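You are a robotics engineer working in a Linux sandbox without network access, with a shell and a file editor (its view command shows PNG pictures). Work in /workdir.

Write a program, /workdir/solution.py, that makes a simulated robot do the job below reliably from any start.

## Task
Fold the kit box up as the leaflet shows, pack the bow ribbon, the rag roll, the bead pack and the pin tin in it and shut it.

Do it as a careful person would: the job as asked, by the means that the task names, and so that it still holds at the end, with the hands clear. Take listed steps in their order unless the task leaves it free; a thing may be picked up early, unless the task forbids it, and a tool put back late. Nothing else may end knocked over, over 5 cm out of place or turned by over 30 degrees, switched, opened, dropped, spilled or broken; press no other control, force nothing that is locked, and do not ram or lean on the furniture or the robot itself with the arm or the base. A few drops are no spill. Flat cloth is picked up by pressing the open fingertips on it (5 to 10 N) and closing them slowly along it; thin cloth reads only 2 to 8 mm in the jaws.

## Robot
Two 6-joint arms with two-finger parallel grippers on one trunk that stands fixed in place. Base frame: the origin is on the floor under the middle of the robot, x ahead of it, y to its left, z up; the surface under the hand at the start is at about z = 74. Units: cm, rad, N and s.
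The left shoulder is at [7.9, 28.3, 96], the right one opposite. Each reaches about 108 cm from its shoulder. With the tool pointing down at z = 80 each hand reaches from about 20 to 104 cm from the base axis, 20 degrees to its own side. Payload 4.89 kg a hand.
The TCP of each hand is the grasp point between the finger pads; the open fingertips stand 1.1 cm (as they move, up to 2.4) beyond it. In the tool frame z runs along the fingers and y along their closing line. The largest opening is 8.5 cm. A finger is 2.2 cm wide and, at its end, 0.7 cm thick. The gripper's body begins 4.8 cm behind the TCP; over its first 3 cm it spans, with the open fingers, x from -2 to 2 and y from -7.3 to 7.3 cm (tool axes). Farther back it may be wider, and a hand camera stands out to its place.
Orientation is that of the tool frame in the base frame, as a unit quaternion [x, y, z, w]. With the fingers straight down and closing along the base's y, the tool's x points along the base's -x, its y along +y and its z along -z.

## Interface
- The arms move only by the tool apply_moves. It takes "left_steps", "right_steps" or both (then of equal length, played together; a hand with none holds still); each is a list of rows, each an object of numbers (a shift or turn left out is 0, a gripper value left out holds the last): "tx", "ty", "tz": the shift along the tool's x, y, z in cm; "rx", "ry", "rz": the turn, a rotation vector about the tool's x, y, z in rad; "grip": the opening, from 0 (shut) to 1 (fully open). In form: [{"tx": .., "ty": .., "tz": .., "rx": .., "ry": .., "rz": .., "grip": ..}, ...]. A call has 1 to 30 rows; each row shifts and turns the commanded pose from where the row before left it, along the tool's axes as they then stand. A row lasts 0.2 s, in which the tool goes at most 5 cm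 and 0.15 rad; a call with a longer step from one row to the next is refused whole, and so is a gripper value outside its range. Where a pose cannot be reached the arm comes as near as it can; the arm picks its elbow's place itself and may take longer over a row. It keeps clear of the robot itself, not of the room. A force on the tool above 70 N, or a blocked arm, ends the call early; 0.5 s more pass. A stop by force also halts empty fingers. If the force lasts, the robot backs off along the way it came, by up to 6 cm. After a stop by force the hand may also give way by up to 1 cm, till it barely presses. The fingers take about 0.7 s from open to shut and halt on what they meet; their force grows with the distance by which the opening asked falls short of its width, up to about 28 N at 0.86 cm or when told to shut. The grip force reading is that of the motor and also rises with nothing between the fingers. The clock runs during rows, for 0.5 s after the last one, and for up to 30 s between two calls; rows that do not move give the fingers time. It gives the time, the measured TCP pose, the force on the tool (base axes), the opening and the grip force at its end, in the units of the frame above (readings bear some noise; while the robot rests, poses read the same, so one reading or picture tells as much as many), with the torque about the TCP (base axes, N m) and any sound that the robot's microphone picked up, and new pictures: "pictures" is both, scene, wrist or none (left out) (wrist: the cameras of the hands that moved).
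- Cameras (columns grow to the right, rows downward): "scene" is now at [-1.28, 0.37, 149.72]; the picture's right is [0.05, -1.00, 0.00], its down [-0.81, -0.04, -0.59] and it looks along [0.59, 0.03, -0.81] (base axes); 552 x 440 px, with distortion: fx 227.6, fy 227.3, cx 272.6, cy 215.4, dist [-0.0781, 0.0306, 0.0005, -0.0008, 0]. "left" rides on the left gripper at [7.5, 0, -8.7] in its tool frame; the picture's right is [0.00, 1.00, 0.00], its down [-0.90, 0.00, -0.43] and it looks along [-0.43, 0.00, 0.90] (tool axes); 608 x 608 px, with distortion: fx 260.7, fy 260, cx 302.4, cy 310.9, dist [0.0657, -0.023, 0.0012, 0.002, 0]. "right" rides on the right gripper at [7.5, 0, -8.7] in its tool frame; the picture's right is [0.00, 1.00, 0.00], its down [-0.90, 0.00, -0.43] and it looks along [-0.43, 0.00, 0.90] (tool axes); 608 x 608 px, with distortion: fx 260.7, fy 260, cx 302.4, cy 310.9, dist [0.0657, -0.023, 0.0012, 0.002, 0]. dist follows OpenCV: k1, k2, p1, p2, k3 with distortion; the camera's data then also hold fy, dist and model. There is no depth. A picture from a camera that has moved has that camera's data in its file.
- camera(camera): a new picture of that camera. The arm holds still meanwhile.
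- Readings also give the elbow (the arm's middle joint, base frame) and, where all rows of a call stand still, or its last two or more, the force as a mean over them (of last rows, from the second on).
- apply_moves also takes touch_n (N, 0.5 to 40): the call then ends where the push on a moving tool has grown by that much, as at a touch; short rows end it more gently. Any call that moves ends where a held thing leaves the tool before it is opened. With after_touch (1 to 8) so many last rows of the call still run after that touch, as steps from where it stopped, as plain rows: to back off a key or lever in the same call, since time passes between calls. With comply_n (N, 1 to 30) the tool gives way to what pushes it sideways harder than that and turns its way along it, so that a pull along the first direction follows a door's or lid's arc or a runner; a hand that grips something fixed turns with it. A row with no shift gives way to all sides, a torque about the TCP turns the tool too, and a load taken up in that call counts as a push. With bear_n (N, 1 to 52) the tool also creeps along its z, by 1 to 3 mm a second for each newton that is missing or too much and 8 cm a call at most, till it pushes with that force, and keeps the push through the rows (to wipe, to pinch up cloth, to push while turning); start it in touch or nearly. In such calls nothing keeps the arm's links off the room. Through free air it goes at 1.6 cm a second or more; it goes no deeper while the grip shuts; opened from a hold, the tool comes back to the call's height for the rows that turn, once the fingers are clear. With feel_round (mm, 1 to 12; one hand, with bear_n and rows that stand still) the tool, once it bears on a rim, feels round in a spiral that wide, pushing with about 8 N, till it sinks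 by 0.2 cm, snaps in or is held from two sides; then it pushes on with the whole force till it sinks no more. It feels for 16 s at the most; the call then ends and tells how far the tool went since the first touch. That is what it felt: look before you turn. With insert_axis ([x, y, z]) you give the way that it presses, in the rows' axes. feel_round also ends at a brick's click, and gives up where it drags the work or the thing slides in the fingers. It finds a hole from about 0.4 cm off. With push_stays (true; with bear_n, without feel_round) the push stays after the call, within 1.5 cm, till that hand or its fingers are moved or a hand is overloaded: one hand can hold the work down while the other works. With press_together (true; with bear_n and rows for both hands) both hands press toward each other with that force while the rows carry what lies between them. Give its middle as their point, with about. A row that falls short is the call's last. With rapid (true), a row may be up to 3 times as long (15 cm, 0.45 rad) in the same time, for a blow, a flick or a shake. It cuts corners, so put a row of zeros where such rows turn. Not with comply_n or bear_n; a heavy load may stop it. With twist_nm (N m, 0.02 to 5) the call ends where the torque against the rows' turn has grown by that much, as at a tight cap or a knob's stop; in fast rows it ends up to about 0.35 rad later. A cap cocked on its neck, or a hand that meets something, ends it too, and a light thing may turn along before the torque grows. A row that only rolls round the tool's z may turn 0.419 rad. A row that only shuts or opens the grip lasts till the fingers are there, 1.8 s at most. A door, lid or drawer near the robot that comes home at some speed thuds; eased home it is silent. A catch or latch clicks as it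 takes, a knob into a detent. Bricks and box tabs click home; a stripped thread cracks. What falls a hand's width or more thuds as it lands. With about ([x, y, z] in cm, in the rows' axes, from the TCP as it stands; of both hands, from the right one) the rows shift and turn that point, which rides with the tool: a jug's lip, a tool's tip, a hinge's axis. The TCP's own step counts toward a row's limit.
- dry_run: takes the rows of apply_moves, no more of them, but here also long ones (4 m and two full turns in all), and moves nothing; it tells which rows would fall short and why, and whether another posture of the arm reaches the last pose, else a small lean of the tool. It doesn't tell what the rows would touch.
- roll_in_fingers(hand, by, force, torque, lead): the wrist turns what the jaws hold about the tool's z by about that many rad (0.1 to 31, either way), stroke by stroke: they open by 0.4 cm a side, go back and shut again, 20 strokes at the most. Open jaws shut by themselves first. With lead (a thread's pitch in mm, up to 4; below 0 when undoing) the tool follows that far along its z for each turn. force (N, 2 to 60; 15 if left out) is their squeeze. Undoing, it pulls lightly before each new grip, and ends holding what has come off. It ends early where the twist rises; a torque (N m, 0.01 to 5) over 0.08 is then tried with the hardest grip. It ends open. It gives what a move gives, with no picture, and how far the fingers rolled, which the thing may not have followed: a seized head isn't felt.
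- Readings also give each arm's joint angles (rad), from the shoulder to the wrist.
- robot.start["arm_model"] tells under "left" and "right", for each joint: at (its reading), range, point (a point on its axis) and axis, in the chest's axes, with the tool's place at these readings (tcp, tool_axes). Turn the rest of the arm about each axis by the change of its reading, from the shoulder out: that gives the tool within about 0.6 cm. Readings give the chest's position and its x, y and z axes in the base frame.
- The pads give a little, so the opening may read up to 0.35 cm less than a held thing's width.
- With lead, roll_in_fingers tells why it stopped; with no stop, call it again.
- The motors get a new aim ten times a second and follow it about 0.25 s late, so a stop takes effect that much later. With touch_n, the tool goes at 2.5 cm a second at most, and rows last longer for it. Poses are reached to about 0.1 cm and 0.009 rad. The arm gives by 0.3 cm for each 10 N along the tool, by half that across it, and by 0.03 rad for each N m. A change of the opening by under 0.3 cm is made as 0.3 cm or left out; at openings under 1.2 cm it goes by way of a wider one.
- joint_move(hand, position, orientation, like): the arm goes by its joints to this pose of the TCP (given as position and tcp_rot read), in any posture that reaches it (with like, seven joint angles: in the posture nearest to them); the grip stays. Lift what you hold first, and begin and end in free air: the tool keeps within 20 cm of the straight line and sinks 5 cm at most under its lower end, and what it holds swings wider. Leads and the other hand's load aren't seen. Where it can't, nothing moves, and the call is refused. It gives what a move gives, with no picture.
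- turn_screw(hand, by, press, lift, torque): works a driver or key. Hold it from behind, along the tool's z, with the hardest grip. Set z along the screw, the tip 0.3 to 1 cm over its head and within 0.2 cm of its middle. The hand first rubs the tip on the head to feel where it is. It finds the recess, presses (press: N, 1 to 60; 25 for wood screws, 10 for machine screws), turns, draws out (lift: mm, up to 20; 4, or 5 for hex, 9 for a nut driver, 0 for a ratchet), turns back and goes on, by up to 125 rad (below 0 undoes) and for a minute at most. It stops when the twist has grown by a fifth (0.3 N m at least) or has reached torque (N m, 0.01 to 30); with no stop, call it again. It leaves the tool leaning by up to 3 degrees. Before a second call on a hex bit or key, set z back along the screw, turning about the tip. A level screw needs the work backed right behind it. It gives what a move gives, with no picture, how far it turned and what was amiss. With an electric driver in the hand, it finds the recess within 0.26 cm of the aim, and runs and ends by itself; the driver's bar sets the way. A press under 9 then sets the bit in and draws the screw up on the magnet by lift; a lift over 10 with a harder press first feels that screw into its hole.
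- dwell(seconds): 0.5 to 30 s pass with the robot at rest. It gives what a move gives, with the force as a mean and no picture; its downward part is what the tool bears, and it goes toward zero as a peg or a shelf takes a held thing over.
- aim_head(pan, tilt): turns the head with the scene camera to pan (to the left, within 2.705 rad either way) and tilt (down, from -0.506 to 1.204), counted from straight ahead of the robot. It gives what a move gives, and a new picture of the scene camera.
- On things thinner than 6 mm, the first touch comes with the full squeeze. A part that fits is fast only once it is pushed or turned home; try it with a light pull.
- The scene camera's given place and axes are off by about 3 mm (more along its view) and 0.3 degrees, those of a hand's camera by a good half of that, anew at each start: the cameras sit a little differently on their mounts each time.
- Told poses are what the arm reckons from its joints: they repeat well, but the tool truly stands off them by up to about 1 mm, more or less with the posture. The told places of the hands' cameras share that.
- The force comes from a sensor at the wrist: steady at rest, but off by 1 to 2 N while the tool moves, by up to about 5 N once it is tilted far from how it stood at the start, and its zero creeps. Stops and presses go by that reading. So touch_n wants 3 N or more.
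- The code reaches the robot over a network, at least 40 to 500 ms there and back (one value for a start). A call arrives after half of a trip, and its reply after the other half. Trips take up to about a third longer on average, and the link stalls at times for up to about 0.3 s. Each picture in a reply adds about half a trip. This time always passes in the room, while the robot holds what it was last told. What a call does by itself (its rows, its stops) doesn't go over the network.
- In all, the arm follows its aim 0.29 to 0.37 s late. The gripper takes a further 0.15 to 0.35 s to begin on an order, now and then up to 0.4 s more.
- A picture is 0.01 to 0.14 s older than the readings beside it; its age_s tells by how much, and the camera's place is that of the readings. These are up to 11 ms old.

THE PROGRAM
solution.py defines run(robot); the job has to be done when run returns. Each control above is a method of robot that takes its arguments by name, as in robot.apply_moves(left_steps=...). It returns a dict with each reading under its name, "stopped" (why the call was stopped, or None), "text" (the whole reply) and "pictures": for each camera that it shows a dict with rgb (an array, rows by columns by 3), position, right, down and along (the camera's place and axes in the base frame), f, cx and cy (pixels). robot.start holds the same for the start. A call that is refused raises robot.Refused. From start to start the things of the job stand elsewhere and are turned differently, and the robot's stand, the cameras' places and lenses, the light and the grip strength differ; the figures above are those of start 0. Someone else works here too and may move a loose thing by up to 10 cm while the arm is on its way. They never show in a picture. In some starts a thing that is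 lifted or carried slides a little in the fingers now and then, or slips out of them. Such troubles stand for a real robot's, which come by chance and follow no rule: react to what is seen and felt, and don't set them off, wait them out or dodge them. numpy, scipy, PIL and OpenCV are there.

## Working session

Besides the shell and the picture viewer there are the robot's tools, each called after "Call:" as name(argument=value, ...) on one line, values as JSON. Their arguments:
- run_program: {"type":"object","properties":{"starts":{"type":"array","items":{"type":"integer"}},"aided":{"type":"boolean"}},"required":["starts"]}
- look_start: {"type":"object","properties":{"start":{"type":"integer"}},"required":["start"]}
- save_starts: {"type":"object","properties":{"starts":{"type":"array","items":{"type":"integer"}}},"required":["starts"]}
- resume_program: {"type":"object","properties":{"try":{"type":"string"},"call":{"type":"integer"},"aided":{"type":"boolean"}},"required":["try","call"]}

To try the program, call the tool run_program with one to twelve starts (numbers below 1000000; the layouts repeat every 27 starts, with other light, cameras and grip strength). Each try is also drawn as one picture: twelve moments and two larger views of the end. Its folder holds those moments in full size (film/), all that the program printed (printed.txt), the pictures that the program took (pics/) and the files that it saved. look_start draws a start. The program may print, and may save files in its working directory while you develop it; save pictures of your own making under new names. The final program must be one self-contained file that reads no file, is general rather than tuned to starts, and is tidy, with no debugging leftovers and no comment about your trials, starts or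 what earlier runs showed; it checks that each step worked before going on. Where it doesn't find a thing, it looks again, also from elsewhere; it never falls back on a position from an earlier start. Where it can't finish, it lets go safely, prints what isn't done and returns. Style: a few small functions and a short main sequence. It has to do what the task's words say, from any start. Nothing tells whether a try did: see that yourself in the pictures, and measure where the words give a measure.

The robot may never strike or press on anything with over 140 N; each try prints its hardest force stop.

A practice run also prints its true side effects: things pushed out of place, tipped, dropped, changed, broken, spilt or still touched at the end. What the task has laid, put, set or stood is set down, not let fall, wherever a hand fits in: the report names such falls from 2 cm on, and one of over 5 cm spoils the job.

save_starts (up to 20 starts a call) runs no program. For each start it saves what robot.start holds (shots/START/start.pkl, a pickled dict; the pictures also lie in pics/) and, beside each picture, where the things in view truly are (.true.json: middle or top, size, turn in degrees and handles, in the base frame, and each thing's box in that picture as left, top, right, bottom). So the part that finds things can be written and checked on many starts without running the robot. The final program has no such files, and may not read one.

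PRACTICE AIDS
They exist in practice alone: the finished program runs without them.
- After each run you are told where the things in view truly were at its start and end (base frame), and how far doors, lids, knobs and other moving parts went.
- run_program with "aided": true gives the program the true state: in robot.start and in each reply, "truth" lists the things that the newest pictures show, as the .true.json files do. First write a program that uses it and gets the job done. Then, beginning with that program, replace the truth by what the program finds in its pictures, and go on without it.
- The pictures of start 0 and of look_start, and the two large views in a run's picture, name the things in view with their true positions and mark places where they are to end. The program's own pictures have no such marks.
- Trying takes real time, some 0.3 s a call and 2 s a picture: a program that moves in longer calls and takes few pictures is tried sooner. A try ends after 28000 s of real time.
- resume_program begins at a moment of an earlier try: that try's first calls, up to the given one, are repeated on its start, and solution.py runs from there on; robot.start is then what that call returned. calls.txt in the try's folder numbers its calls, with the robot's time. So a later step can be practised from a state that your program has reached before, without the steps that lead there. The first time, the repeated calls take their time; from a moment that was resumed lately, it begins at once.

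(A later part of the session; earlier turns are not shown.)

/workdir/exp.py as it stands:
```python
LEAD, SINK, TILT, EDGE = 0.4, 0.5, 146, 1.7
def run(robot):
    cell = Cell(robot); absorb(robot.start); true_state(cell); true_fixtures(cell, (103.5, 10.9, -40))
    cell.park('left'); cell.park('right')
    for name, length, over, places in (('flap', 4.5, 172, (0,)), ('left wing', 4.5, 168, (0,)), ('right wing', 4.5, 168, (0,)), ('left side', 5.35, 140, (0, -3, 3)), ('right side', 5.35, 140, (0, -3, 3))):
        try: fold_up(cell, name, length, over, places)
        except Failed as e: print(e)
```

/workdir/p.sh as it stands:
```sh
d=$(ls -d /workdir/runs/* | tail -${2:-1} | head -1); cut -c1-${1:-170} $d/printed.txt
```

Call:
run_program(starts=[14], aided=true)

```text
start 14: the program ran to its end; ended at 316 s after 125 calls; force stops 0; side effects: none; picture: runs/031_start14/film.png
truly, at the start (base frame, cm): kit box middle [69.3, -9.6, 74.1], turned -134.0 degrees; bow ribbon middle [44.9, 9.8, 76.1], turned -54.0 degrees; kit box inside top [69.4, -9.7, 74.3], turned -134.0 degrees; rag roll middle [51.8, 14.8, 76.2], turned -54.0 degrees; bead pack middle [58.5, 19.6, 76.1], turned -54.0 degrees; pin tin middle [65.2, 24.4, 76.0], turned -54.0 degrees; kit box right front ear middle [52.0, -10.7, 74.1], turned to -0.0 degrees (shut 90.0, open 0.0); kit box right side middle [60.4, -18.8, 74.1], turned to -0.0 degrees (shut 90.0, open 0.0); kit box front wall middle [60.8, -1.4, 74.1], turned to -0.0 degrees (shut 90.0, open 0.0); kit box wall top middle [58.6, 0.7, 74.1], turned to -0.0 degrees (shut 90.0, open 0.0); kit box right back ear middle [68.9, -26.9, 74.1], turned to 0.0 degrees (shut 90.0, open 0.0); goods board middle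 [55.1, 17.1, 74.4], turned -54.0 degrees; kit box inner wall middle [56.5, 2.7, 74.1], turned to -0.0 degrees (shut 90.0, open 0.0); kit box back wall middle [77.8, -17.8, 74.1], turned to -0.0 degrees (shut 90.0, open 0.0); kit box left front ear middle [69.7, 7.8, 74.1], turned to -0.0 degrees (shut 90.0, open 0.0); kit box left side middle [78.2, -0.3, 74.1], turned to 0.0 degrees (shut 90.0, open 0.0)
truly, at the end (base frame, cm): kit box middle [67.4, -8.9, 74.1], turned -134.0 degrees; bow ribbon middle [44.9, 9.8, 76.1], turned -54.0 degrees; kit box inside top [67.6, -9.1, 74.3], turned -134.0 degrees; kit box right side middle [59.9, -16.7, 76.7], turned to 75.6 degrees (shut 90.0, open 0.0); kit box right back ear middle [68.2, -24.9, 76.7], turned to -1.0 degrees (shut 90.0, open 0.0); kit box right front ear middle [51.4, -8.5, 76.7], turned to -1.0 degrees (shut 90.0, open 0.0); kit box back wall middle [75.9, -17.2, 74.2], turned to 0.0 degrees (shut 90.0, open 0.0); kit box front wall middle [59.0, -0.7, 74.2], turned to 0.0 degrees (shut 90.0, open 0.0); kit box wall top middle [56.9, 1.4, 74.2], turned to 0.0 degrees (shut 90.0, open 0.0); kit box left side middle [75.0, -1.2, 76.7], turned to 74.6 degrees (shut 90.0, open 0.0); kit box inner wall middle [54.8, 3.5, 74.2], turned to -0.0 degrees (shut 90.0, open 0.0); kit box right lid wing middle [77.4, -32.3, 76.2], turned to 90.8 degrees (shut 90.0, open 0.0); kit box left back ear middle [83.5, -9.4, 76.7], turned to -0.9 degrees (shut 90.0, open 0.0); kit box left front ear middle [66.7, 7.1, 76.7], turned to -0.9 degrees (shut 90.0, open 0.0); kit box lid middle [84.0, -25.1, 74.2], turned to -0.0 degrees (shut 90.0, open 0.0); kit box left lid wing middle [91.0, -18.5, 76.2], turned to 90.8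 degrees (shut 90.0, open 0.0)
truly, parts that move: kit box right front ear turns from 90 (shut) to 0 (open) degrees: -0 at the start, -6 to 0.2 on the way, -1 at the end; kit box right side turns from 90 (shut) to 0 (open) degrees: -0 at the start, -0 to 139.6 on the way, 75.6 at the end; kit box front wall turns from 90 (shut) to 0 (open) degrees: -0 at the start, -0 to 0.1 on the way, 0 at the end; kit box wall top turns from 90 (shut) to 0 (open) degrees: -0 at the start, -0 to -0 on the way, 0 at the end; kit box right back ear turns from 90 (shut) to 0 (open) degrees: 0 at the start, -6 to 0.2 on the way, -1 at the end; kit box inner wall turns from 90 (shut) to 0 (open) degrees: -0 at the start, -0 to -0 on the way, -0 at the end; kit box back wall turns from 90 (shut) to 0 (open) degrees: -0 at the start, -0.1 to 0.1 on the way, 0 at the end; kit box left front ear turns from 90 (shut) to 0 (open) degrees: -0 at the start, -4.9 to 0.1 on the way, -0.9 at the end
 -136.5
[166] stroke: right wing=57.4 err [-0.16  0.1   0.87] F [ 5.3   0.04 16.2 ] gap 6.45 [67.64 -8.87] -136.2
[169]      rest: right wing=28.5 err [-0.06  0.04  0.06] F [0.99 0.02 0.  ] gap 8.51 [67.64 -8.87] -136.2
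[179] scooped f 5.1: right wing=87.3 err [-0.05  0.01  0.21] F [3.04 0.25 5.  ] gap 0.35 [67.7  -8.69] -135.6
[183] tilted: right wing=143.2 err [-0.02 -0.02  0.01] F [2.33 0.1  1.6 ] gap 0.35 [67.7  -8.69] -135.6
[188]      rest: right wing=77.2 err [-0.02 -0.01  0.04] F [ 1.13  0.44 -0.4 ] gap 4.0 [67.7  -8.69] -135.6
[196] toppled: right wing=166.2 err [-0.05 -0.    0.22] F [-0.85 -0.29  4.  ] gap 0.0 [67.65 -8.68] -135.5
[200]      rest: right wing=91.1 err [ 0.01 -0.08  0.01] F [0.35 0.07 0.1 ] gap 0.0 [67.65 -8.68] -135.5
   plan left room 1.4
[219] stroke: left side=28.5 err [-0.01  0.13  0.86] F [-3.33 -0.33 13.6 ] gap 7.04 [67.7  -8.56] -134.7
[222]      rest: left side=9.4 err [ 0.02 -0.03  0.05] F [ 0.07 -0.21 -0.6 ] gap 8.51 [67.7  -8.56] -134.7
[230] stroke: left side=38.5 err [-0.1   0.13  0.88] F [-5.23 -0.24 13.6 ] gap 6.89 [67.6  -8.67] -134.5
[232]      rest: left side=16.2 err [ 0.02 -0.03  0.13] F [-0.   -0.14 -0.7 ] gap 8.51 [67.6  -8.67] -134.5
[240] stroke: left side=46.2 err [-0.13  0.14  0.88] F [-5.24 -0.37 14.1 ] gap 6.71 [67.49 -8.88] -134.4
[243]      rest: left side=21.7 err [0.01 0.03 0.07] F [ 0.36  0.21 -0.7 ] gap 8.51 [67.49 -8.88] -134.4
[256] scooped f 13.1: left side=84.7 err [-0.04  0.03  0.31] F [-0.34  1.07  4.1 ] gap 0.44 [67.31 -9.12] -134.2
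[260] tilted: left side=139.0 err [0.   0.05 0.4 ] F [-2.68  0.46  7.3 ] gap 0.48 [67.31 -9.12] -134.2
[266]      rest: left side=75.5 err [0.02 0.02 0.1 ] F [-0.28  0.15 -1.1 ] gap 4.0 [67.31 -9.12] -134.2
   plan left room 1.4
[278] stroke: right side=31.8 err [-0.05  0.14  0.84] F [ 0.78 -0.08 10.9 ] gap 7.08 [67.18 -9.18] -134.3
[281]      rest: right side=11.8 err [-0.01  0.01  0.18] F [ 0.    0.14 -1.  ] gap 8.47 [67.18 -9.18] -134.3
[289] stroke: right side=43.3 err [0.03 0.14 0.77] F [ 1.85  0.68 10.2 ] gap 6.84 [67.25 -9.18] -134.3
[292]      rest: right side=19.8 err [ 0.01 -0.03  0.2 ] F [ 0.35 -0.08 -1.  ] gap 8.51 [67.25 -9.18] -134.3
[306] scooped f 14.7: right side=86.7 err [0.03 0.01 0.34] F [ 0.2  -0.92  4.9 ] gap 0.35 [67.42 -9.04] -134.5
[310] tilted: right side=139.6 err [0.08 0.06 0.39] F [ 2.1  -3.13  4.6 ] gap 0.44 [67.42 -9.04] -134.5
[316]      rest: right side=75.6 err [0.03 0.05 0.14] F [ 0.28  0.14 -1.2 ] gap 4.0 [67.42 -9.04] -134.5
```

```bash
cd /workdir && sh p.sh | head -30
```

```text
   plan right room 1.1
[21] stroke: flap=33.8 err [-0.12  0.13  0.94] F [ 1.18  2.52 14.9 ] gap 6.93 [69.3  -9.59] -133.9
[24]      rest: flap=13.0 err [-0.07 -0.01  0.06] F [-0.14  0.14  0.1 ] gap 8.51 [69.3  -9.59] -133.9
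[32] stroke: flap=48.4 err [-0.14  0.24  0.96] F [ 1.44  4.71 15.6 ] gap 6.51 [69.2 -9.5] -133.8
[35]      rest: flap=22.7 err [-0.05  0.02  0.01] F [0.5 0.2 0. ] gap 8.47 [69.2 -9.5] -133.8
[45] scooped f 14.7: flap=86.3 err [-0.05 -0.08  0.36] F [ 2.53 -0.9   6.6 ] gap 0.35 [68.93 -9.21] -133.9
[49] tilted: flap=144.4 err [-0.03  0.08  0.13] F [2.48 0.16 1.4 ] gap 0.33 [68.93 -9.21] -133.9
[55]      rest: flap=78.1 err [0.02 0.04 0.03] F [0.21 0.07 0.  ] gap 4.0 [68.93 -9.21] -133.9
[63] toppled: flap=172.0 err [-0.1  -0.01  0.11] F [-0.05  0.92  2.7 ] gap 0.0 [68.94 -9.17] -133.9
[67]      rest: flap=93.7 err [-0.06  0.05  0.03] F [ 0.29  0.14 -0.6 ] gap 0.0 [68.94 -9.17] -133.9
   plan right room 1.1
[80] stroke: left wing=32.4 err [-0.15  0.01  0.9 ] F [-2.48 -0.45 12.4 ] gap 6.93 [68.33 -8.59] -133.8
[84]      rest: left wing=12.4 err [-0.07  0.01  0.08] F [0.21 0.07 0.  ] gap 8.51 [68.33 -8.59] -133.8
[91] stroke: left wing=47.7 err [-0.17  0.03  0.95] F [-3.81  0.62 13.8 ] gap 6.6 [68.23 -8.62] -134.1
[94]      rest: left wing=21.8 err [-0.09  0.    0.03] F [0.5  0.49 0.  ] gap 8.47 [68.23 -8.62] -134.1
[102] stroke: left wing=59.0 err [-0.22  0.03  0.93] F [-5.73  0.26 13.2 ] gap 6.12 [68.18 -8.7 ] -134.5
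[105]      rest: left wing=29.5 err [-0.06 -0.02  0.08] F [ 0.57  0.28 -0.4 ] gap 8.47 [68.18 -8.7 ] -134.5
[115] scooped f 11.7: left wing=88.3 err [-0.06  0.01  0.28] F [-1.06 -1.06  3.9 ] gap 0.33 [67.8  -8.92] -135.0
[120] tilted: left wing=144.1 err [-0.01  0.01  0.08] F [-0.35  1.06  1.6 ] gap 0.33 [67.8  -8.92] -135.0
[125]      rest: left wing=77.8 err [-0.05  0.    0.05] F [ 0.49 -0.07 -0.3 ] gap 4.0 [67.8  -8.92] -135.0
[133] toppled: left wing=166.0 err [-0.03  0.09  0.24] F [2.12 0.55 4.  ] gap 0.0 [67.8  -9.05] -134.7
[137]      rest: left wing=91.1 err [-0.01 -0.    0.06] F [ 0.57  0.14 -0.4 ] gap 0.0 [67.8  -9.05] -134.7
   plan right room 0.9
[155] stroke: right wing=38.4 err [-0.2   0.12  0.88] F [ 6.12  1.22 16.2 ] gap 6.93 [67.47 -9.12] -136.5
[158]      rest: right wing=15.5 err [-0.06 -0.04  0.07] F [0.55 0.72 0.2 ] gap 8.51 [67.47 -9.12] -136.5
[166] stroke: right wing=57.4 err [-0.16  0.1   0.87] F [ 5.3   0.04 16.2 ] gap 6.45 [67.64 -8.87] -136.2
[169]      rest: right wing=28.5 err [-0.06  0.04  0.06] F [0.99 0.02 0.  ] gap 8.51 [67.64 -8.87] -136.2
[179] scooped f 5.1: right wing=87.3 err [-0.05  0.01  0.21] F [3.04 0.25 5.  ] gap 0.35 [67.7  -8.69] -135.6
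[183] tilted: right wing=143.2 err [-0.02 -0.02  0.01] F [2.33 0.1  1.6 ] gap 0.35 [67.7  -8.69] -135.6
[188]      rest: right wing=77.2 err [-0.02 -0.01  0.04] F [ 1.13  0.44 -0.4 ] gap 4.0 [67.7  -8.69] -135.6
```

```bash
cd /workdir; ls; cat mk.sh p.sh; wc -l src/*.py exp.py; cat src/a_geom.py
```

```text
devutil.py
exp.py
lib.py
m1.png
m2.png
mk.sh
old_c_fold.py
p.sh
parts.py
pics
runs
shots
show_truth.py
solution.py
src
start0
t1.py
t2.py
cd /workdir && cat src/[a-c]_*.py src/dev.py exp.py > solution.py && python3 -m pyflakes solution.py 2>/dev/null; python3 -c "import ast;ast.parse(open('solution.py').read())"
d=$(ls -d /workdir/runs/* | tail -${2:-1} | head -1); cut -c1-${1:-170} $d/printed.txt
  207 src/a_geom.py
  134 src/b_rig.py
  119 src/c_fold.py
   48 src/dev.py
    7 exp.py
  515 total
"""Fold the kit box, pack the four goods and shut the lid.

One hand pins the card to the table while the other sweeps a panel past its
place, so that it springs back to the wanted angle.  Units: cm, degrees, N.
"""
import itertools

import cv2
import numpy as np
from scipy import ndimage, sparse
from scipy.optimize import least_squares
from scipy.sparse.csgraph import dijkstra
from scipy.spatial import cKDTree
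from scipy.spatial.distance import cdist
from scipy.spatial.transform import Rotation

X, Y, Z = np.eye(3)
TABLE = 74.0
SIDE = {'left': 1, 'right': -1}
OTHER = {'left': 'right', 'right': 'left'}


class Failed(Exception):
    """A step cannot be done."""


# ---------------------------------------------------------------- geometry

def sin(a):
    return np.sin(np.radians(a))


def cos(a):
    return np.cos(np.radians(a))


def unit(v):
    return v / np.linalg.norm(v, axis=-1, keepdims=True)


def rot(axis, angle):
    x, y, z = axis
    k = np.array([[0, -z, y], [z, 0, -x], [-y, x, 0]])
    return np.eye(3) + sin(angle) * k + (1 - cos(angle)) * k @ k


def heading(angle):
    return cos(angle) * X + sin(angle) * Y


def upright(x):
    """Tool axes with the fingers down and the camera toward x."""
    return np.column_stack([x, np.cross(-Z, x), -Z])


def tip_length(gap):
    """How far the fingertips stand beyond the TCP."""
    return 0.96 * np.sqrt(5.715 ** 2 - (gap / 2 - 0.49) ** 2) - 3.042


def tip_corners(R, gap=0.0):
    half = gap / 2 + 0.5
    return np.array([[1.1, half, 0], [1.1, -half, 0], [-1.1, half, 0], [-1.1, -half, 0]]) @ R.T


def raised(pose, by):
    """A pose is (point between the fingertips, tool axes, opening)."""
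    return pose[0] + by * Z, pose[1], pose[2]


def stack(poses):
    return tuple(np.array(part, float) for part in zip(*poses))


# ---------------------------------------------------------------- arm model

def shoulder(hand):
    return np.array([6.0, 42.0 * SIDE[hand], 96.0])


def wrist_axes(hand, tip, z, gap):
    """Wrist centre, normal of the arm's plane and axis of the fifth joint."""
    w = tip - (24.2 + tip_length(gap))[:, None] * z
    v = w - shoulder(hand)
    a = np.arctan2(v[:, 1], v[:, 0]) + np.arcsin(np.clip(13.4 * SIDE[hand] / np.hypot(v[:, 0], v[:, 1]), -1, 1))
    n = np.column_stack([-np.sin(a), np.cos(a), 0 * a])
    return w, n, unit(np.cross(z, n))


def wrist_roll(hand, tip, R, gap):
    e = wrist_axes(hand, tip, R[:, :, 2], gap)[2]
    return np.arctan2((e * R[:, :, 1]).sum(1), -(e * R[:, :, 0]).sum(1))


# Spheres of the hand: x, y, z in the tool's axes, radius, and how y follows the opening.
FINGER = [(0, 0.3, 1.3, 0.8, 0.5), (0, 0.5, -0.3, 1.0, 0.5), (0, 1.3, -2.6, 1.5, 0.47),
          (0, 3.2, -4.6, 1.6, 0.33), (0, 5.0, -6.5, 1.6, 0.14), (0, 2.2, -9.0, 2.5, 0.25)]
HAND = np.array([(x, s * y, z, r, s * k) for x, y, z, r, k in FINGER for s in (1, -1)]
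                + [(0, 0, -6.8, 2.4, 0), (8.5, 0, -10.2, 2.2, 0), (5.3, 0, -11.7, 1.4, 0), (-3.8, 0, -10.4, 2.4, 0)]
                + [(0, 0, z, 4.1, 0) for z in (-13, -16.5, -20, -24, -28)])
TIPS = 4
RADII = np.r_[HAND[:, 3], [4.3] * 6, [4.6] * 8, [6.2] * 9]


def arm_spheres(hand, poses):
    """Sphere centres from the fingertips to the shoulder, and the room left in the joints."""
    tip, R, gap = stack(poses)
    z, side, home = R[:, :, 2], SIDE[hand], shoulder(hand)
    local = np.repeat(HAND[None, :, :3], len(tip), 0)
    local[:, :, 1] += gap[:, None] * HAND[:, 4]
    local[:, :, 2] -= np.where(HAND[:, 2] > -5, 2.4, tip_length(gap)[:, None])
    w, n, e = wrist_axes(hand, tip, z, gap)
    inward = -side * n
    wrist = w - 10 * e - 12.7 * inward
    v = wrist - 0.7 * inward - home
    far = np.linalg.norm(v, axis=1)
    along = np.clip((far ** 2 + 42.5 ** 2 - 39.2 ** 2) / (2 * far), -42.5, 42.5)
    elbow = home + unit(v) * along[:, None] + np.cross(unit(v), n) * np.sqrt(42.5 ** 2 - along ** 2)[:, None]
    links = [w - 6 * e, w - 11.5 * e] + [wrist + k * inward for k in (8.5, 4, 0, -2)]
    links += [wrist + (elbow - wrist) * t for t in np.linspace(0.12, 0.88, 8)]
    links += [elbow, elbow + 7 * inward] + [elbow + (home - elbow) * t + 13.8 * inward for t in np.linspace(0, 1, 6)]
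    links.append(home + 0 * w)
    centres = np.concatenate([tip[:, None] + local @ R.transpose(0, 2, 1), np.stack(links, 1)], 1)
    roll = np.abs(wrist_roll(hand, tip, R, gap))
    return centres, np.min([81.0 - far, far - 17, 20 * (2.98 - roll)], 0)


def apart(a, b, ra=RADII, rb=RADII):
    """Least distance between two sets of spheres, each for several poses."""
    gaps = cdist(a.reshape(-1, 3), b.reshape(-1, 3)) - np.tile(ra, len(a))[:, None] - np.tile(rb, len(b))
    return gaps.min()


def blend(hand, a, b):
    """Poses from a to b on a straight line, rolling the wrist the way that its joint allows."""
    tip, R, gap = stack([a, b])
    roll = wrist_roll(hand, tip, R, gap)
    turn = abs(roll[1] - roll[0]) + np.linalg.norm(R[1, :, 2] - R[0, :, 2])
    t = np.linspace(0, 1, 2 + int(max(np.linalg.norm(tip[1] - tip[0]) / 3.3, turn / 0.1)))
    tips = tip[0] + np.outer(t, tip[1] - tip[0])
    z = unit(R[0, :, 2] + np.outer(t, R[1, :, 2] - R[0, :, 2]))
    gaps = np.full(len(t), gap[1])
    back = -wrist_axes(hand, tips, z, gaps)[2]
    f = (roll[0] + t * (roll[1] - roll[0]))[:, None]
    x = np.cos(f) * back + np.sin(f) * np.cross(z, back)
    return list(zip(tips, np.stack([x, np.cross(z, x), z], 2), gaps))[1:-1] + [b]


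# ---------------------------------------------------------------- the box

def box_panels():
    """name: (parent, point on the crease, way from the crease, outline), all on the flat blank."""
    def strip(half, y0, y1):
        return [(-half, y0), (-half, y1), (half, y1), (half, y0)]
    panels = {'base': (None, (0, 0), Y, strip(10.15, -9.16, 9.16)),
              'front': ('base', (0, -9.16), -Y, strip(10, -9.16, -14.46)),
              'top': ('front', (0, -14.46), -Y, strip(10, -14.46, -15.14)),
              'inner': ('top', (0, -15.14), -Y, strip(9.85, -15.14, -20.35)),
              'back': ('base', (0, 9.16), Y, strip(10, 9.16, 14.45)),
              'lid': ('back', (0, 14.45), Y, strip(9.7, 14.45, 31.75)),
              'flap': ('lid', (0, 31.75), Y, [(-9.3, 31.75), (-8.2, 36.25), (8.2, 36.25), (9.3, 31.75)])}
    wing = [(9.7, 15), (12.3, 17), (13.7, 19), (14.2, 20.5), (14.2, 29.3), (9.7, 31)]
    ear = [(10.4, 8.82), (10.4, 14.7), (14.4, 14.7), (15.4, 12.7), (15.4, 8.82)]
    for name, s in (('left', -1), ('right', 1)):
        panels[name + ' side'] = ('base', (10.15 * s, 0), s * X, [(x * s, y) for x, y in (
            (10.15, -8.82), (15.5, -8.82), (15.5, 8.82), (10.15, 8.82))])
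        panels[name + ' wing'] = ('lid', (9.7 * s, 24.5), s * X, [(x * s, y) for x, y in wing])
        for end, t in (('front', -1), ('back', 1)):
            panels[f'{name} {end} ear'] = (name + ' side', (12.9 * s, 8.82 * t), t * Y, [(x * s, y * t) for x, y in ear])
    return {name: (parent, np.r_[crease, 0.15], way, np.c_[outline, np.full(len(outline), 0.15)])
            for name, (parent, crease, way, outline) in panels.items()}


PANELS = box_panels()


def folded(name, angles):
    """Turn and shift that take a panel from the flat blank to its place in the box frame."""
    parent, crease, way, _ = PANELS[name]
    if parent is None:
        return np.eye(3), np.zeros(3)
    R, t = folded(parent, angles)
    turn = rot(np.cross(way, Z), angles[name])
    return R @ turn, R @ (crease - turn @ crease) + t


def on_panel(name, angles, points):
    R, t = folded(name, angles)
    return points @ R.T + t


def trace(outline, step):
    """Points along an open polyline."""
    return np.concatenate([np.linspace(a, b, 2 + int(np.linalg.norm(b - a) / step))
                           for a, b in zip(outline, outline[1:])])


def card_cloud(angles, skip=()):
    """Points on the panels that stand off the table."""
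    points = [np.full((1, 3), -99.0)]
    for name, (_, _, _, outline) in PANELS.items():
        if name not in skip:
            middle = outline.mean(0)
            rings = [middle + k * (trace(np.r_[outline, outline[:1]], 0.7) - middle) for k in (1, 0.66, 0.33)]
            points.append(on_panel(name, angles, np.concatenate(rings)))
    points = np.concatenate(points)
    return points[np.abs(points[:, 2]) > 0.8]
```

```bash
cd /workdir; cat src/b_rig.py src/c_fold.py src/dev.py exp.py
```

```text
# ---------------------------------------------------------------- the robot and what it knows

class Cell:
    """The robot with its commanded poses, the box's state and the things to keep clear of."""

    def __init__(self, robot):
        self.robot, self.reply = robot, robot.start
        self.aim = {hand: self.measured(hand) for hand in SIDE}
        self.origin, self.yaw = np.array([0, 0, TABLE]), 0.0
        self.angles = dict.fromkeys(PANELS, 0.0)
        self.fixtures = np.zeros((1, 3))

    def measured(self, hand):
        R = Rotation.from_quat(self.reply[hand + '_tcp_rot']).as_matrix()
        gap = float(np.clip(self.reply[hand + '_finger_gap'], 0, 8.5))
        return self.reply[hand + '_position'] + tip_length(gap) * R[:, 2], R, gap

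    def force(self, hand):
        return np.array(self.reply[hand + '_wrist_force'], float)

    def place(self, points):
        """Box frame to base frame."""
        return points @ rot(Z, self.yaw).T + self.origin

    def world(self, poses):
        B = rot(Z, self.yaw)
        return [(B @ tip + self.origin, B @ R, gap) for tip, R, gap in poses]

    def rows(self, hand, poses, step):
        rows = []
        for (tip0, R0, gap0), (tip1, R1, gap1) in zip([self.aim[hand]] + poses, poses):
            shift = tip1 - tip_length(gap1) * R1[:, 2] - tip0 + tip_length(gap0) * R0[:, 2]
            turn = Rotation.from_matrix(R0.T @ R1).as_rotvec()
            n = 1 + int(max(np.linalg.norm(shift) / step, np.linalg.norm(turn) / 0.145))
            for i in range(n):
                axes = R0 @ Rotation.from_rotvec(turn * i / n).as_matrix()
                values = np.r_[axes.T @ shift / n, turn / n, gap1 / 8.5]
                rows.append(dict(zip(('tx', 'ty', 'tz', 'rx', 'ry', 'rz', 'grip'), map(float, values))))
        return rows

    def move(self, hand, poses, step=4.5, **options):
        """Go through poses of the base frame; tells whether the last one was reached."""
        rows = self.rows(hand, poses, step)
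        for i in range(0, len(rows), 30):
            self.reply = self.robot.apply_moves(**{hand + '_steps': rows[i:i + 30]}, **options)
            done = not self.reply['stopped'] and 'out of reach' not in self.reply['text']
            if not done:
                break
        note(self, hand, done, options)
        if done and 'bear_n' not in options:
            self.aim[hand] = poses[-1]
        else:
            tip, R, gap = self.measured(hand)
            self.aim[hand] = tip + (tip_length(poses[-1][2]) - tip_length(gap)) * R[:, 2], R, poses[-1][2]
        return done

    def work(self, hand, poses, step=4.5, **options):
        """Go through poses of the box frame, all the way."""
        if not self.move(hand, self.world(poses), step, **options):
            raise Failed(f'the {hand} arm was stopped: {self.reply["stopped"] or "out of reach"}')

    def obstacles(self, skip=()):
        return cKDTree(np.r_[self.fixtures, self.place(card_cloud(self.angles, skip))])

    def room(self, hand, poses, obstacles):
        """Spheres of the arm at these poses, and for each pose the least margin to things and joint ends."""
        centres, joints = arm_spheres(hand, poses)
        things = obstacles.query(centres[:, :35], distance_upper_bound=12)[0] - RADII[:35]
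        things[:, :TIPS] += 1.0
        table = centres[:, TIPS:, 2] - RADII[TIPS:] - TABLE
        own = np.linalg.norm(centres[:, :23, None] - centres[:, None, 38:], axis=3) - RADII[:23, None] - RADII[38:]
        return centres, np.min([joints, things.min(1), table.min(1), own.min((1, 2)) - 1], 0)

    def travel(self, hand, goal):
        """Go to a pose of the base frame through free air, round the other arm if need be."""
        start, obstacles = self.aim[hand], self.obstacles()
        other = arm_spheres(OTHER[hand], [self.aim[OTHER[hand]]])[0]

        def clearance(path):
            centres, room = self.room(hand, path, obstacles)
            return min(room.min(), apart(centres, other) - 1)
        wanted = min(1.5, clearance([start]), clearance([goal])) - 0.2
        middle, best = (start[0] + goal[0]) / 2, (-np.inf, None)
        back = unit((shoulder(hand) - middle) * [1, 1, 0])
        detours = [[]] + [[(middle + up * Z + near * back + aside * SIDE[hand] * np.cross(back, Z), R, goal[2])]
                          for aside in (0, 12, 24, -12) for near in (0, 12, -12, 24) for up in (0, 8, 16)
                          for R in (goal[1], start[1])]
        for via in detours:
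            stops = [start] + via + [goal]
            path = [pose for a, b in zip(stops, stops[1:]) for pose in blend(hand, a, b)]
            best = max(best, (clearance(path), path), key=lambda item: item[0])
            if best[0] >= wanted:
                break
        if best[0] < min(wanted, 0) - 0.5:
            raise Failed(f'no free way for the {hand} arm')
        if not self.move(hand, best[1]):
            raise Failed(f'the {hand} arm was stopped on its way')

    def park(self, hand):
        """Swing an arm aside, clear of the box and of the other arm."""
        way = (self.origin - shoulder(hand)) * [1, 1, 0]
        way = rot(Z, 42 * SIDE[hand]) @ unit(way)
        tip = shoulder(hand) + 48 * way + 8 * Z
        self.travel(hand, (tip, upright(-way), self.aim[hand][2]))

    def plan(self, jobs, pins=None, skip=(), fits=lambda job, pin: True):
        """Choose a hand, its path and the other hand's pin with the most room all round.

        jobs and pins are lists of (cost, poses in the box frame, ...).
        """
        def ranked(hand, options, obstacles):
            paths = [self.world(option[1]) for option in options]
            centres, room = self.room(hand, sum(paths, []), obstacles)
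            cuts = np.cumsum([len(path) for path in paths])[:-1]
            rated = [(min(r.min(), 2.5) - option[0], r.min(), c[:, :35], option)
                     for option, c, r in zip(options, np.split(centres, cuts), np.split(room, cuts))]
            return sorted(rated, key=lambda item: -item[0])
        best, soft, hard = (-np.inf,), self.obstacles(skip), self.obstacles()
        for hand in SIDE:
            holds = ranked(OTHER[hand], pins, hard)[:150] if pins else []
            for score, room, centres, job in ranked(hand, jobs, soft)[:80]:
                if not pins and score > best[0]:
                    best = score, room, hand, job, None
                for pin_score, pin_room, pin_centres, pin in holds:
                    least = min(room, pin_room, 2.5)
                    if least - job[0] - pin[0] > best[0] and fits(job, pin):
                        least = min(least, apart(centres, pin_centres, RADII[:35], RADII[:35]) - 0.5)
                        best = max(best, (least - job[0] - pin[0], least, hand, job, pin), key=lambda item: item[0])
        print('   plan', best[2], 'room %.1f' % best[1])
        if best[1] < -0.3:
            raise Failed('no way to place the hands')
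        return best[2:]


# ---------------------------------------------------------------- folding

def pin_options(spots, gaps=(8.0,)):
    """Open fingertips on the card, leaning about their closing line with the camera on top."""
    options = []
    for (x, y), way, lean, gap in itertools.product(spots, range(0, 360, 30), (10, 25, 38), gaps):
        R = rot(np.cross(Z, heading(way)), lean) @ upright(-heading(way))
        pose = np.array([x, y, 0.3 + 1.1 * sin(lean)]) - 1.1 * cos(lean) * heading(way), R, gap
        options.append((lean / 100 + (8 - gap) / 10, [pose, raised(pose, 7)], np.array([x, y, 0]), way, lean))
    return options


def press(cell, hand, pose, force=40):
    """Pin the card; the push stays while the other hand works."""
    cell.travel(hand, cell.world([raised(pose, 7)])[0])
    cell.work(hand, [raised(pose, 1.5), raised(pose, 0.05)], step=2)
    down = [float(v) for v in pose[1].T @ -Z]
    cell.move(hand, [cell.aim[hand]] * 8, bear_n=force, push_stays=True, insert_axis=down)


def release(cell, hand, by=7):
    goal = raised(cell.aim[hand], by)
    if not cell.move(hand, [raised(cell.aim[hand], 1.5), goal], step=2):
        cell.move(hand, [goal], step=2)


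def astride(crease, u, R0, inner, tilt, gap):
    """Jaws across a crease, tilted inward, with the inner fingertip at (out, up) of it."""
    R = rot(np.cross(u, Z), tilt) @ R0
    out, up = np.array(inner) + gap / 2 * np.array([cos(tilt), sin(tilt)])
    return crease * [1, 1, 0] + out * u + up * Z + 1.1 * np.sign(np.round(R0[2, 0], 3)) * R[:, 0], R, gap


def stroke(site, length, start, push=1.1, squeeze=0.6):
    """One finger pins the card, the other sticks to a low panel's edge and lifts it as the hand tilts."""
    inset, height = 7.9 - length * cos(start), max(length * sin(start), 0.2)
    poses = [astride(*site, (-inset, 0.3), -2, 8.5)]
    for tilt in np.r_[-2, -2, np.arange(-2, 20, 1.5)]:
        tip = np.array([-inset, 0.3 + 0.7 * sin(max(tilt, 0))])
        foot = tip + height * np.array([-sin(tilt), cos(tilt)]) - [0, 0.15]
        along = foot @ [cos(tilt), sin(tilt)]
        gap = np.sqrt(along ** 2 + length ** 2 - foot @ foot) - along
        poses.append(astride(*site, tip + [squeeze / 2 + push * sin(tilt), -push], tilt, gap - squeeze))
    return poses


def scoop(site, length, start, over):
    """Pinch a panel between its edge and its inner face, so that it stands up in the jaws, and tilt it over."""
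    height = min(length * sin(start) - 0.3, 2.4)

    def at(angle, gap):
        width = (0.3 + height * cos(angle)) / sin(angle)
        middle = length * cos(angle) + 0.15 * sin(angle) - width / 2
        return astride(*site, (middle - gap / 2, length * sin(angle) - height - SINK), 0, gap)
    angles = np.arange(start, 90.1, 0.5)
    widths = (0.3 + height * cos(angles)) / sin(angles)
    gaps = np.arange(widths[0] - LEAD, 1.2, -0.33)
    poses = [at(start, widths[0] + 1.2)] + [at(start, gaps[0] if len(gaps) else 0.0)] * 3
    angle = start
    for gap in gaps[1:]:
        poses.append(at(angle, gap))
        angle = np.interp(-gap - LEAD, -widths, angles)
        poses += [at(angle, gap)]
    poses += [at(a, 0.0) for a in np.r_[angle, np.linspace(angle, 90, 10)]]
    radius = length - height - SINK / 2
    return poses, [astride(*site, (-radius * sin(t), 0.15 + radius * cos(t)), t, 0.0) for t in np.linspace(0, over - 90, 12)]


def topple(site, length, start, over):
    """Shut fingertips press on a standing panel's edge and lead it down inward."""
    return [astride(*site, (length * cos(a), 0.15 + length * sin(a) + 0.15 * abs(cos(a)) - np.interp(a, [90, 130], [0.35, 0.15])), 0, 0.0)
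            for a in np.r_[start, np.linspace(start, over, 20)]]


def fold_up(cell, name, length, over, places):
    """Lift a wall, wing or flap and bend it over, till it stands by itself."""
    _, middle, u, _ = PANELS[name]
    across = np.cross(Z, u)
    family = [n for n in PANELS if name in (n, PANELS[n][0])]
    jobs = []
    for t, camera, lean in itertools.product(places, (1, -1), (-24, -12, 0, 12, 24)):
        site = middle + t * across, u, rot(u, lean) @ upright(camera * across)
        path = stroke(site, length, 0, 0, 0)
        jobs.append((abs(lean) / 15 + abs(t) / 10, [raised(path[0], 7), path[0], path[-1], scoop(site, length, 20, TILT)[1][-1]], site))
    hand, (_, path, site), _ = cell.plan(jobs, skip=family)
    cell.park(OTHER[hand])
    cell.travel(hand, cell.world(path[:1])[0])
    for _ in range(9):
        start = max(cell.angles[name], 0)
        if length * sin(start) < EDGE:
            first, *poses = stroke(site, length, start)
            cell.work(hand, [raised(first, 3), raised(first, 0.5), raised(first, -1.1)], step=2)
            cell.move(hand, cell.world(poses))
            report(cell, hand, 'stroke', name)
            cell.move(hand, cell.world([raised(poses[-1], 1.1)[:2] + (8.5,)] * 3 + [raised(first, 6)]))
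        elif start < 74:
            (first, *poses), tilts = scoop(site, length, start, TILT)
            cell.work(hand, [raised(first, 5), raised(first, 1.0), first], step=2)
            cell.move(hand, cell.world(poses))
            report(cell, hand, 'scooped f %.1f' % cell.reply[hand + '_finger_force'], name)
            cell.move(hand, cell.world(tilts))
            report(cell, hand, 'tilted', name)
            cell.move(hand, cell.world(tilts[::-2] + [tilts[0]] + [tilts[0][:2] + (4.0,)] * 3 + [raised(tilts[0], 5)[:2] + (4.0,)]))
        elif over < 150:
            return
        else:
            poses = topple(site, length, start, over)
            cell.work(hand, [raised(poses[0], 3)] * 4 + [raised(poses[0], 0.8)], step=2)
            cell.move(hand, cell.world(poses))
            report(cell, hand, 'toppled', name)
            cell.move(hand, cell.world([raised(p, 0.5) for p in poses[:4:-2]] + [raised(poses[0], 6)]))
            report(cell, hand, '     rest', name)
            true_state(cell)
            return
        report(cell, hand, '     rest', name)
        true_state(cell)
    raise Failed(f'the {name} does not stand')


# ---------------------------------------------------------------- DEV
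np.set_printoptions(precision=2, suppress=True, linewidth=200)
TRUE = {}
TNAME = {'front': 'front wall', 'top': 'wall top', 'inner': 'inner wall', 'back': 'back wall', 'flap': 'lid flap', 'left wing': 'left lid wing', 'right wing': 'right lid wing'}
def absorb(reply):
    tr = reply.get('truth') or []
    if isinstance(tr, dict): tr = tr.get('things', [])
    new = {t['name']: t for t in tr}; TRUE.update(new)
    if reply.get('pictures'): NEW.clear(); NEW.update(new)
    return new
def note(cell, hand, done, options):
    absorb(cell.reply)
    extra = [l for l in cell.reply['text'].split('\n') if not l.startswith(('time', 'left_', 'right_', 'chest', 'head', 'left joints', 'right joints')) and 'changed by as much' not in l]
    if extra and ('bear_n' not in options or not done): print('   !', hand, ' | '.join(extra)[:300])
def report(cell, hand, tag, *names):
    new = absorb(cell.robot.camera(camera=hand)); B = rot(Z, cell.yaw)
    if any('kit box ' + TNAME.get(n, n) not in new for n in names): new.update(absorb(cell.robot.camera(camera=OTHER[hand])))
    print(f"[{cell.reply['time']:.0f}] {tag}:", ' '.join(f"{n}={new['kit box ' + TNAME.get(n, n)]['now']}" for n in dict.fromkeys(names) if 'kit box ' + TNAME.get(n, n) in new),
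          'err', (cell.measured(hand)[0] - cell.aim[hand][0]) @ B, 'F', cell.force(hand) @ B, 'gap', cell.reply[hand + '_finger_gap'], cell.origin[:2], '%.1f' % cell.yaw)
def true_state(cell):
    for hand in ('scene', 'left', 'right'):
        absorb(cell.robot.camera(camera=hand)) if hand == 'scene' and not NEW else None
    for n in PANELS:
        t = TRUE.get('kit box ' + TNAME.get(n, n))
        if t: cell.angles[n] = t['now']
    P, Q = [], []
    for n, (parent, crease, way, _) in PANELS.items():
        t = NEW.get('kit box ' + TNAME.get(n, n) if parent else 'kit box')
        if t and n in PIVOT: P.append(on_panel(parent or 'base', cell.angles, np.array([*PIVOT[n], 0.15]))[:2]); Q.append(t.get('pivot', t['centre'])[:2])
    P, Q = np.array(P), np.array(Q)
    if len(P) < 3: print('   few truths', len(P)); return
    p, q = P - P.mean(0), Q - Q.mean(0)
    cell.yaw = np.degrees(np.arctan2((p[:, 0] * q[:, 1] - p[:, 1] * q[:, 0]).sum(), (p * q).sum()))
    cell.origin = np.r_[Q.mean(0) - rot(Z, cell.yaw)[:2, :2] @ P.mean(0), TABLE]
NEW = {}
PIVOT = {'base': (0, 0), 'front': (0, -9.16), 'top': (0, -14.46), 'inner': (0, -15.14), 'back': (0, 9.16), 'lid': (0, 14.45), 'flap': (0, 31.75), 'left side': (-10.15, 0), 'right side': (10.15, 0), 'left wing': (-9.7, 23.1), 'right wing': (9.7, 23.1),
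 'left front ear': (-12.88, -8.82), 'right front ear': (12.88, -8.82), 'left back ear': (-12.88, 8.82), 'right back ear': (12.88, 8.82)}
def true_fixtures(cell, leaflet):
    pts = [np.array([[16, y, z] for y in range(-58, 59, 2) for z in (72, 76, 80)], float)]
    for n in ('goods board', 'bow ribbon', 'rag roll', 'bead pack', 'pin tin'):
        if n in TRUE:
            t = TRUE[n]; s = t['size']
            pts.append(np.array([[a, b, s[2] / 2] for a in np.linspace(-s[0] / 2, s[0] / 2, 12) for b in np.linspace(-s[1] / 2, s[1] / 2, 30)]) @ rot(Z, t['yaw']).T + t['centre'])
    x, y, yaw = leaflet
    pts.append(np.array([[a, s * 9.65 * (1 - z / 26.5), z] for a in np.linspace(-21, 21, 22) for z in np.linspace(0, 26.5, 15) for s in (1, -1)]) @ rot(Z, yaw).T + [x, y, TABLE])
    cell.fixtures = np.concatenate(pts)
LEAD, SINK, TILT, EDGE = 0.4, 0.5, 146, 1.7
def run(robot):
    cell = Cell(robot); absorb(robot.start); true_state(cell); true_fixtures(cell, (103.5, 10.9, -40))
    cell.park('left'); cell.park('right')
    for name, length, over, places in (('flap', 4.5, 172, (0,)), ('left wing', 4.5, 168, (0,)), ('right wing', 4.5, 168, (0,)), ('left side', 5.35, 140, (0, -3, 3)), ('right side', 5.35, 140, (0, -3, 3))):
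        try: fold_up(cell, name, length, over, places)
        except Failed as e: print(e)
```

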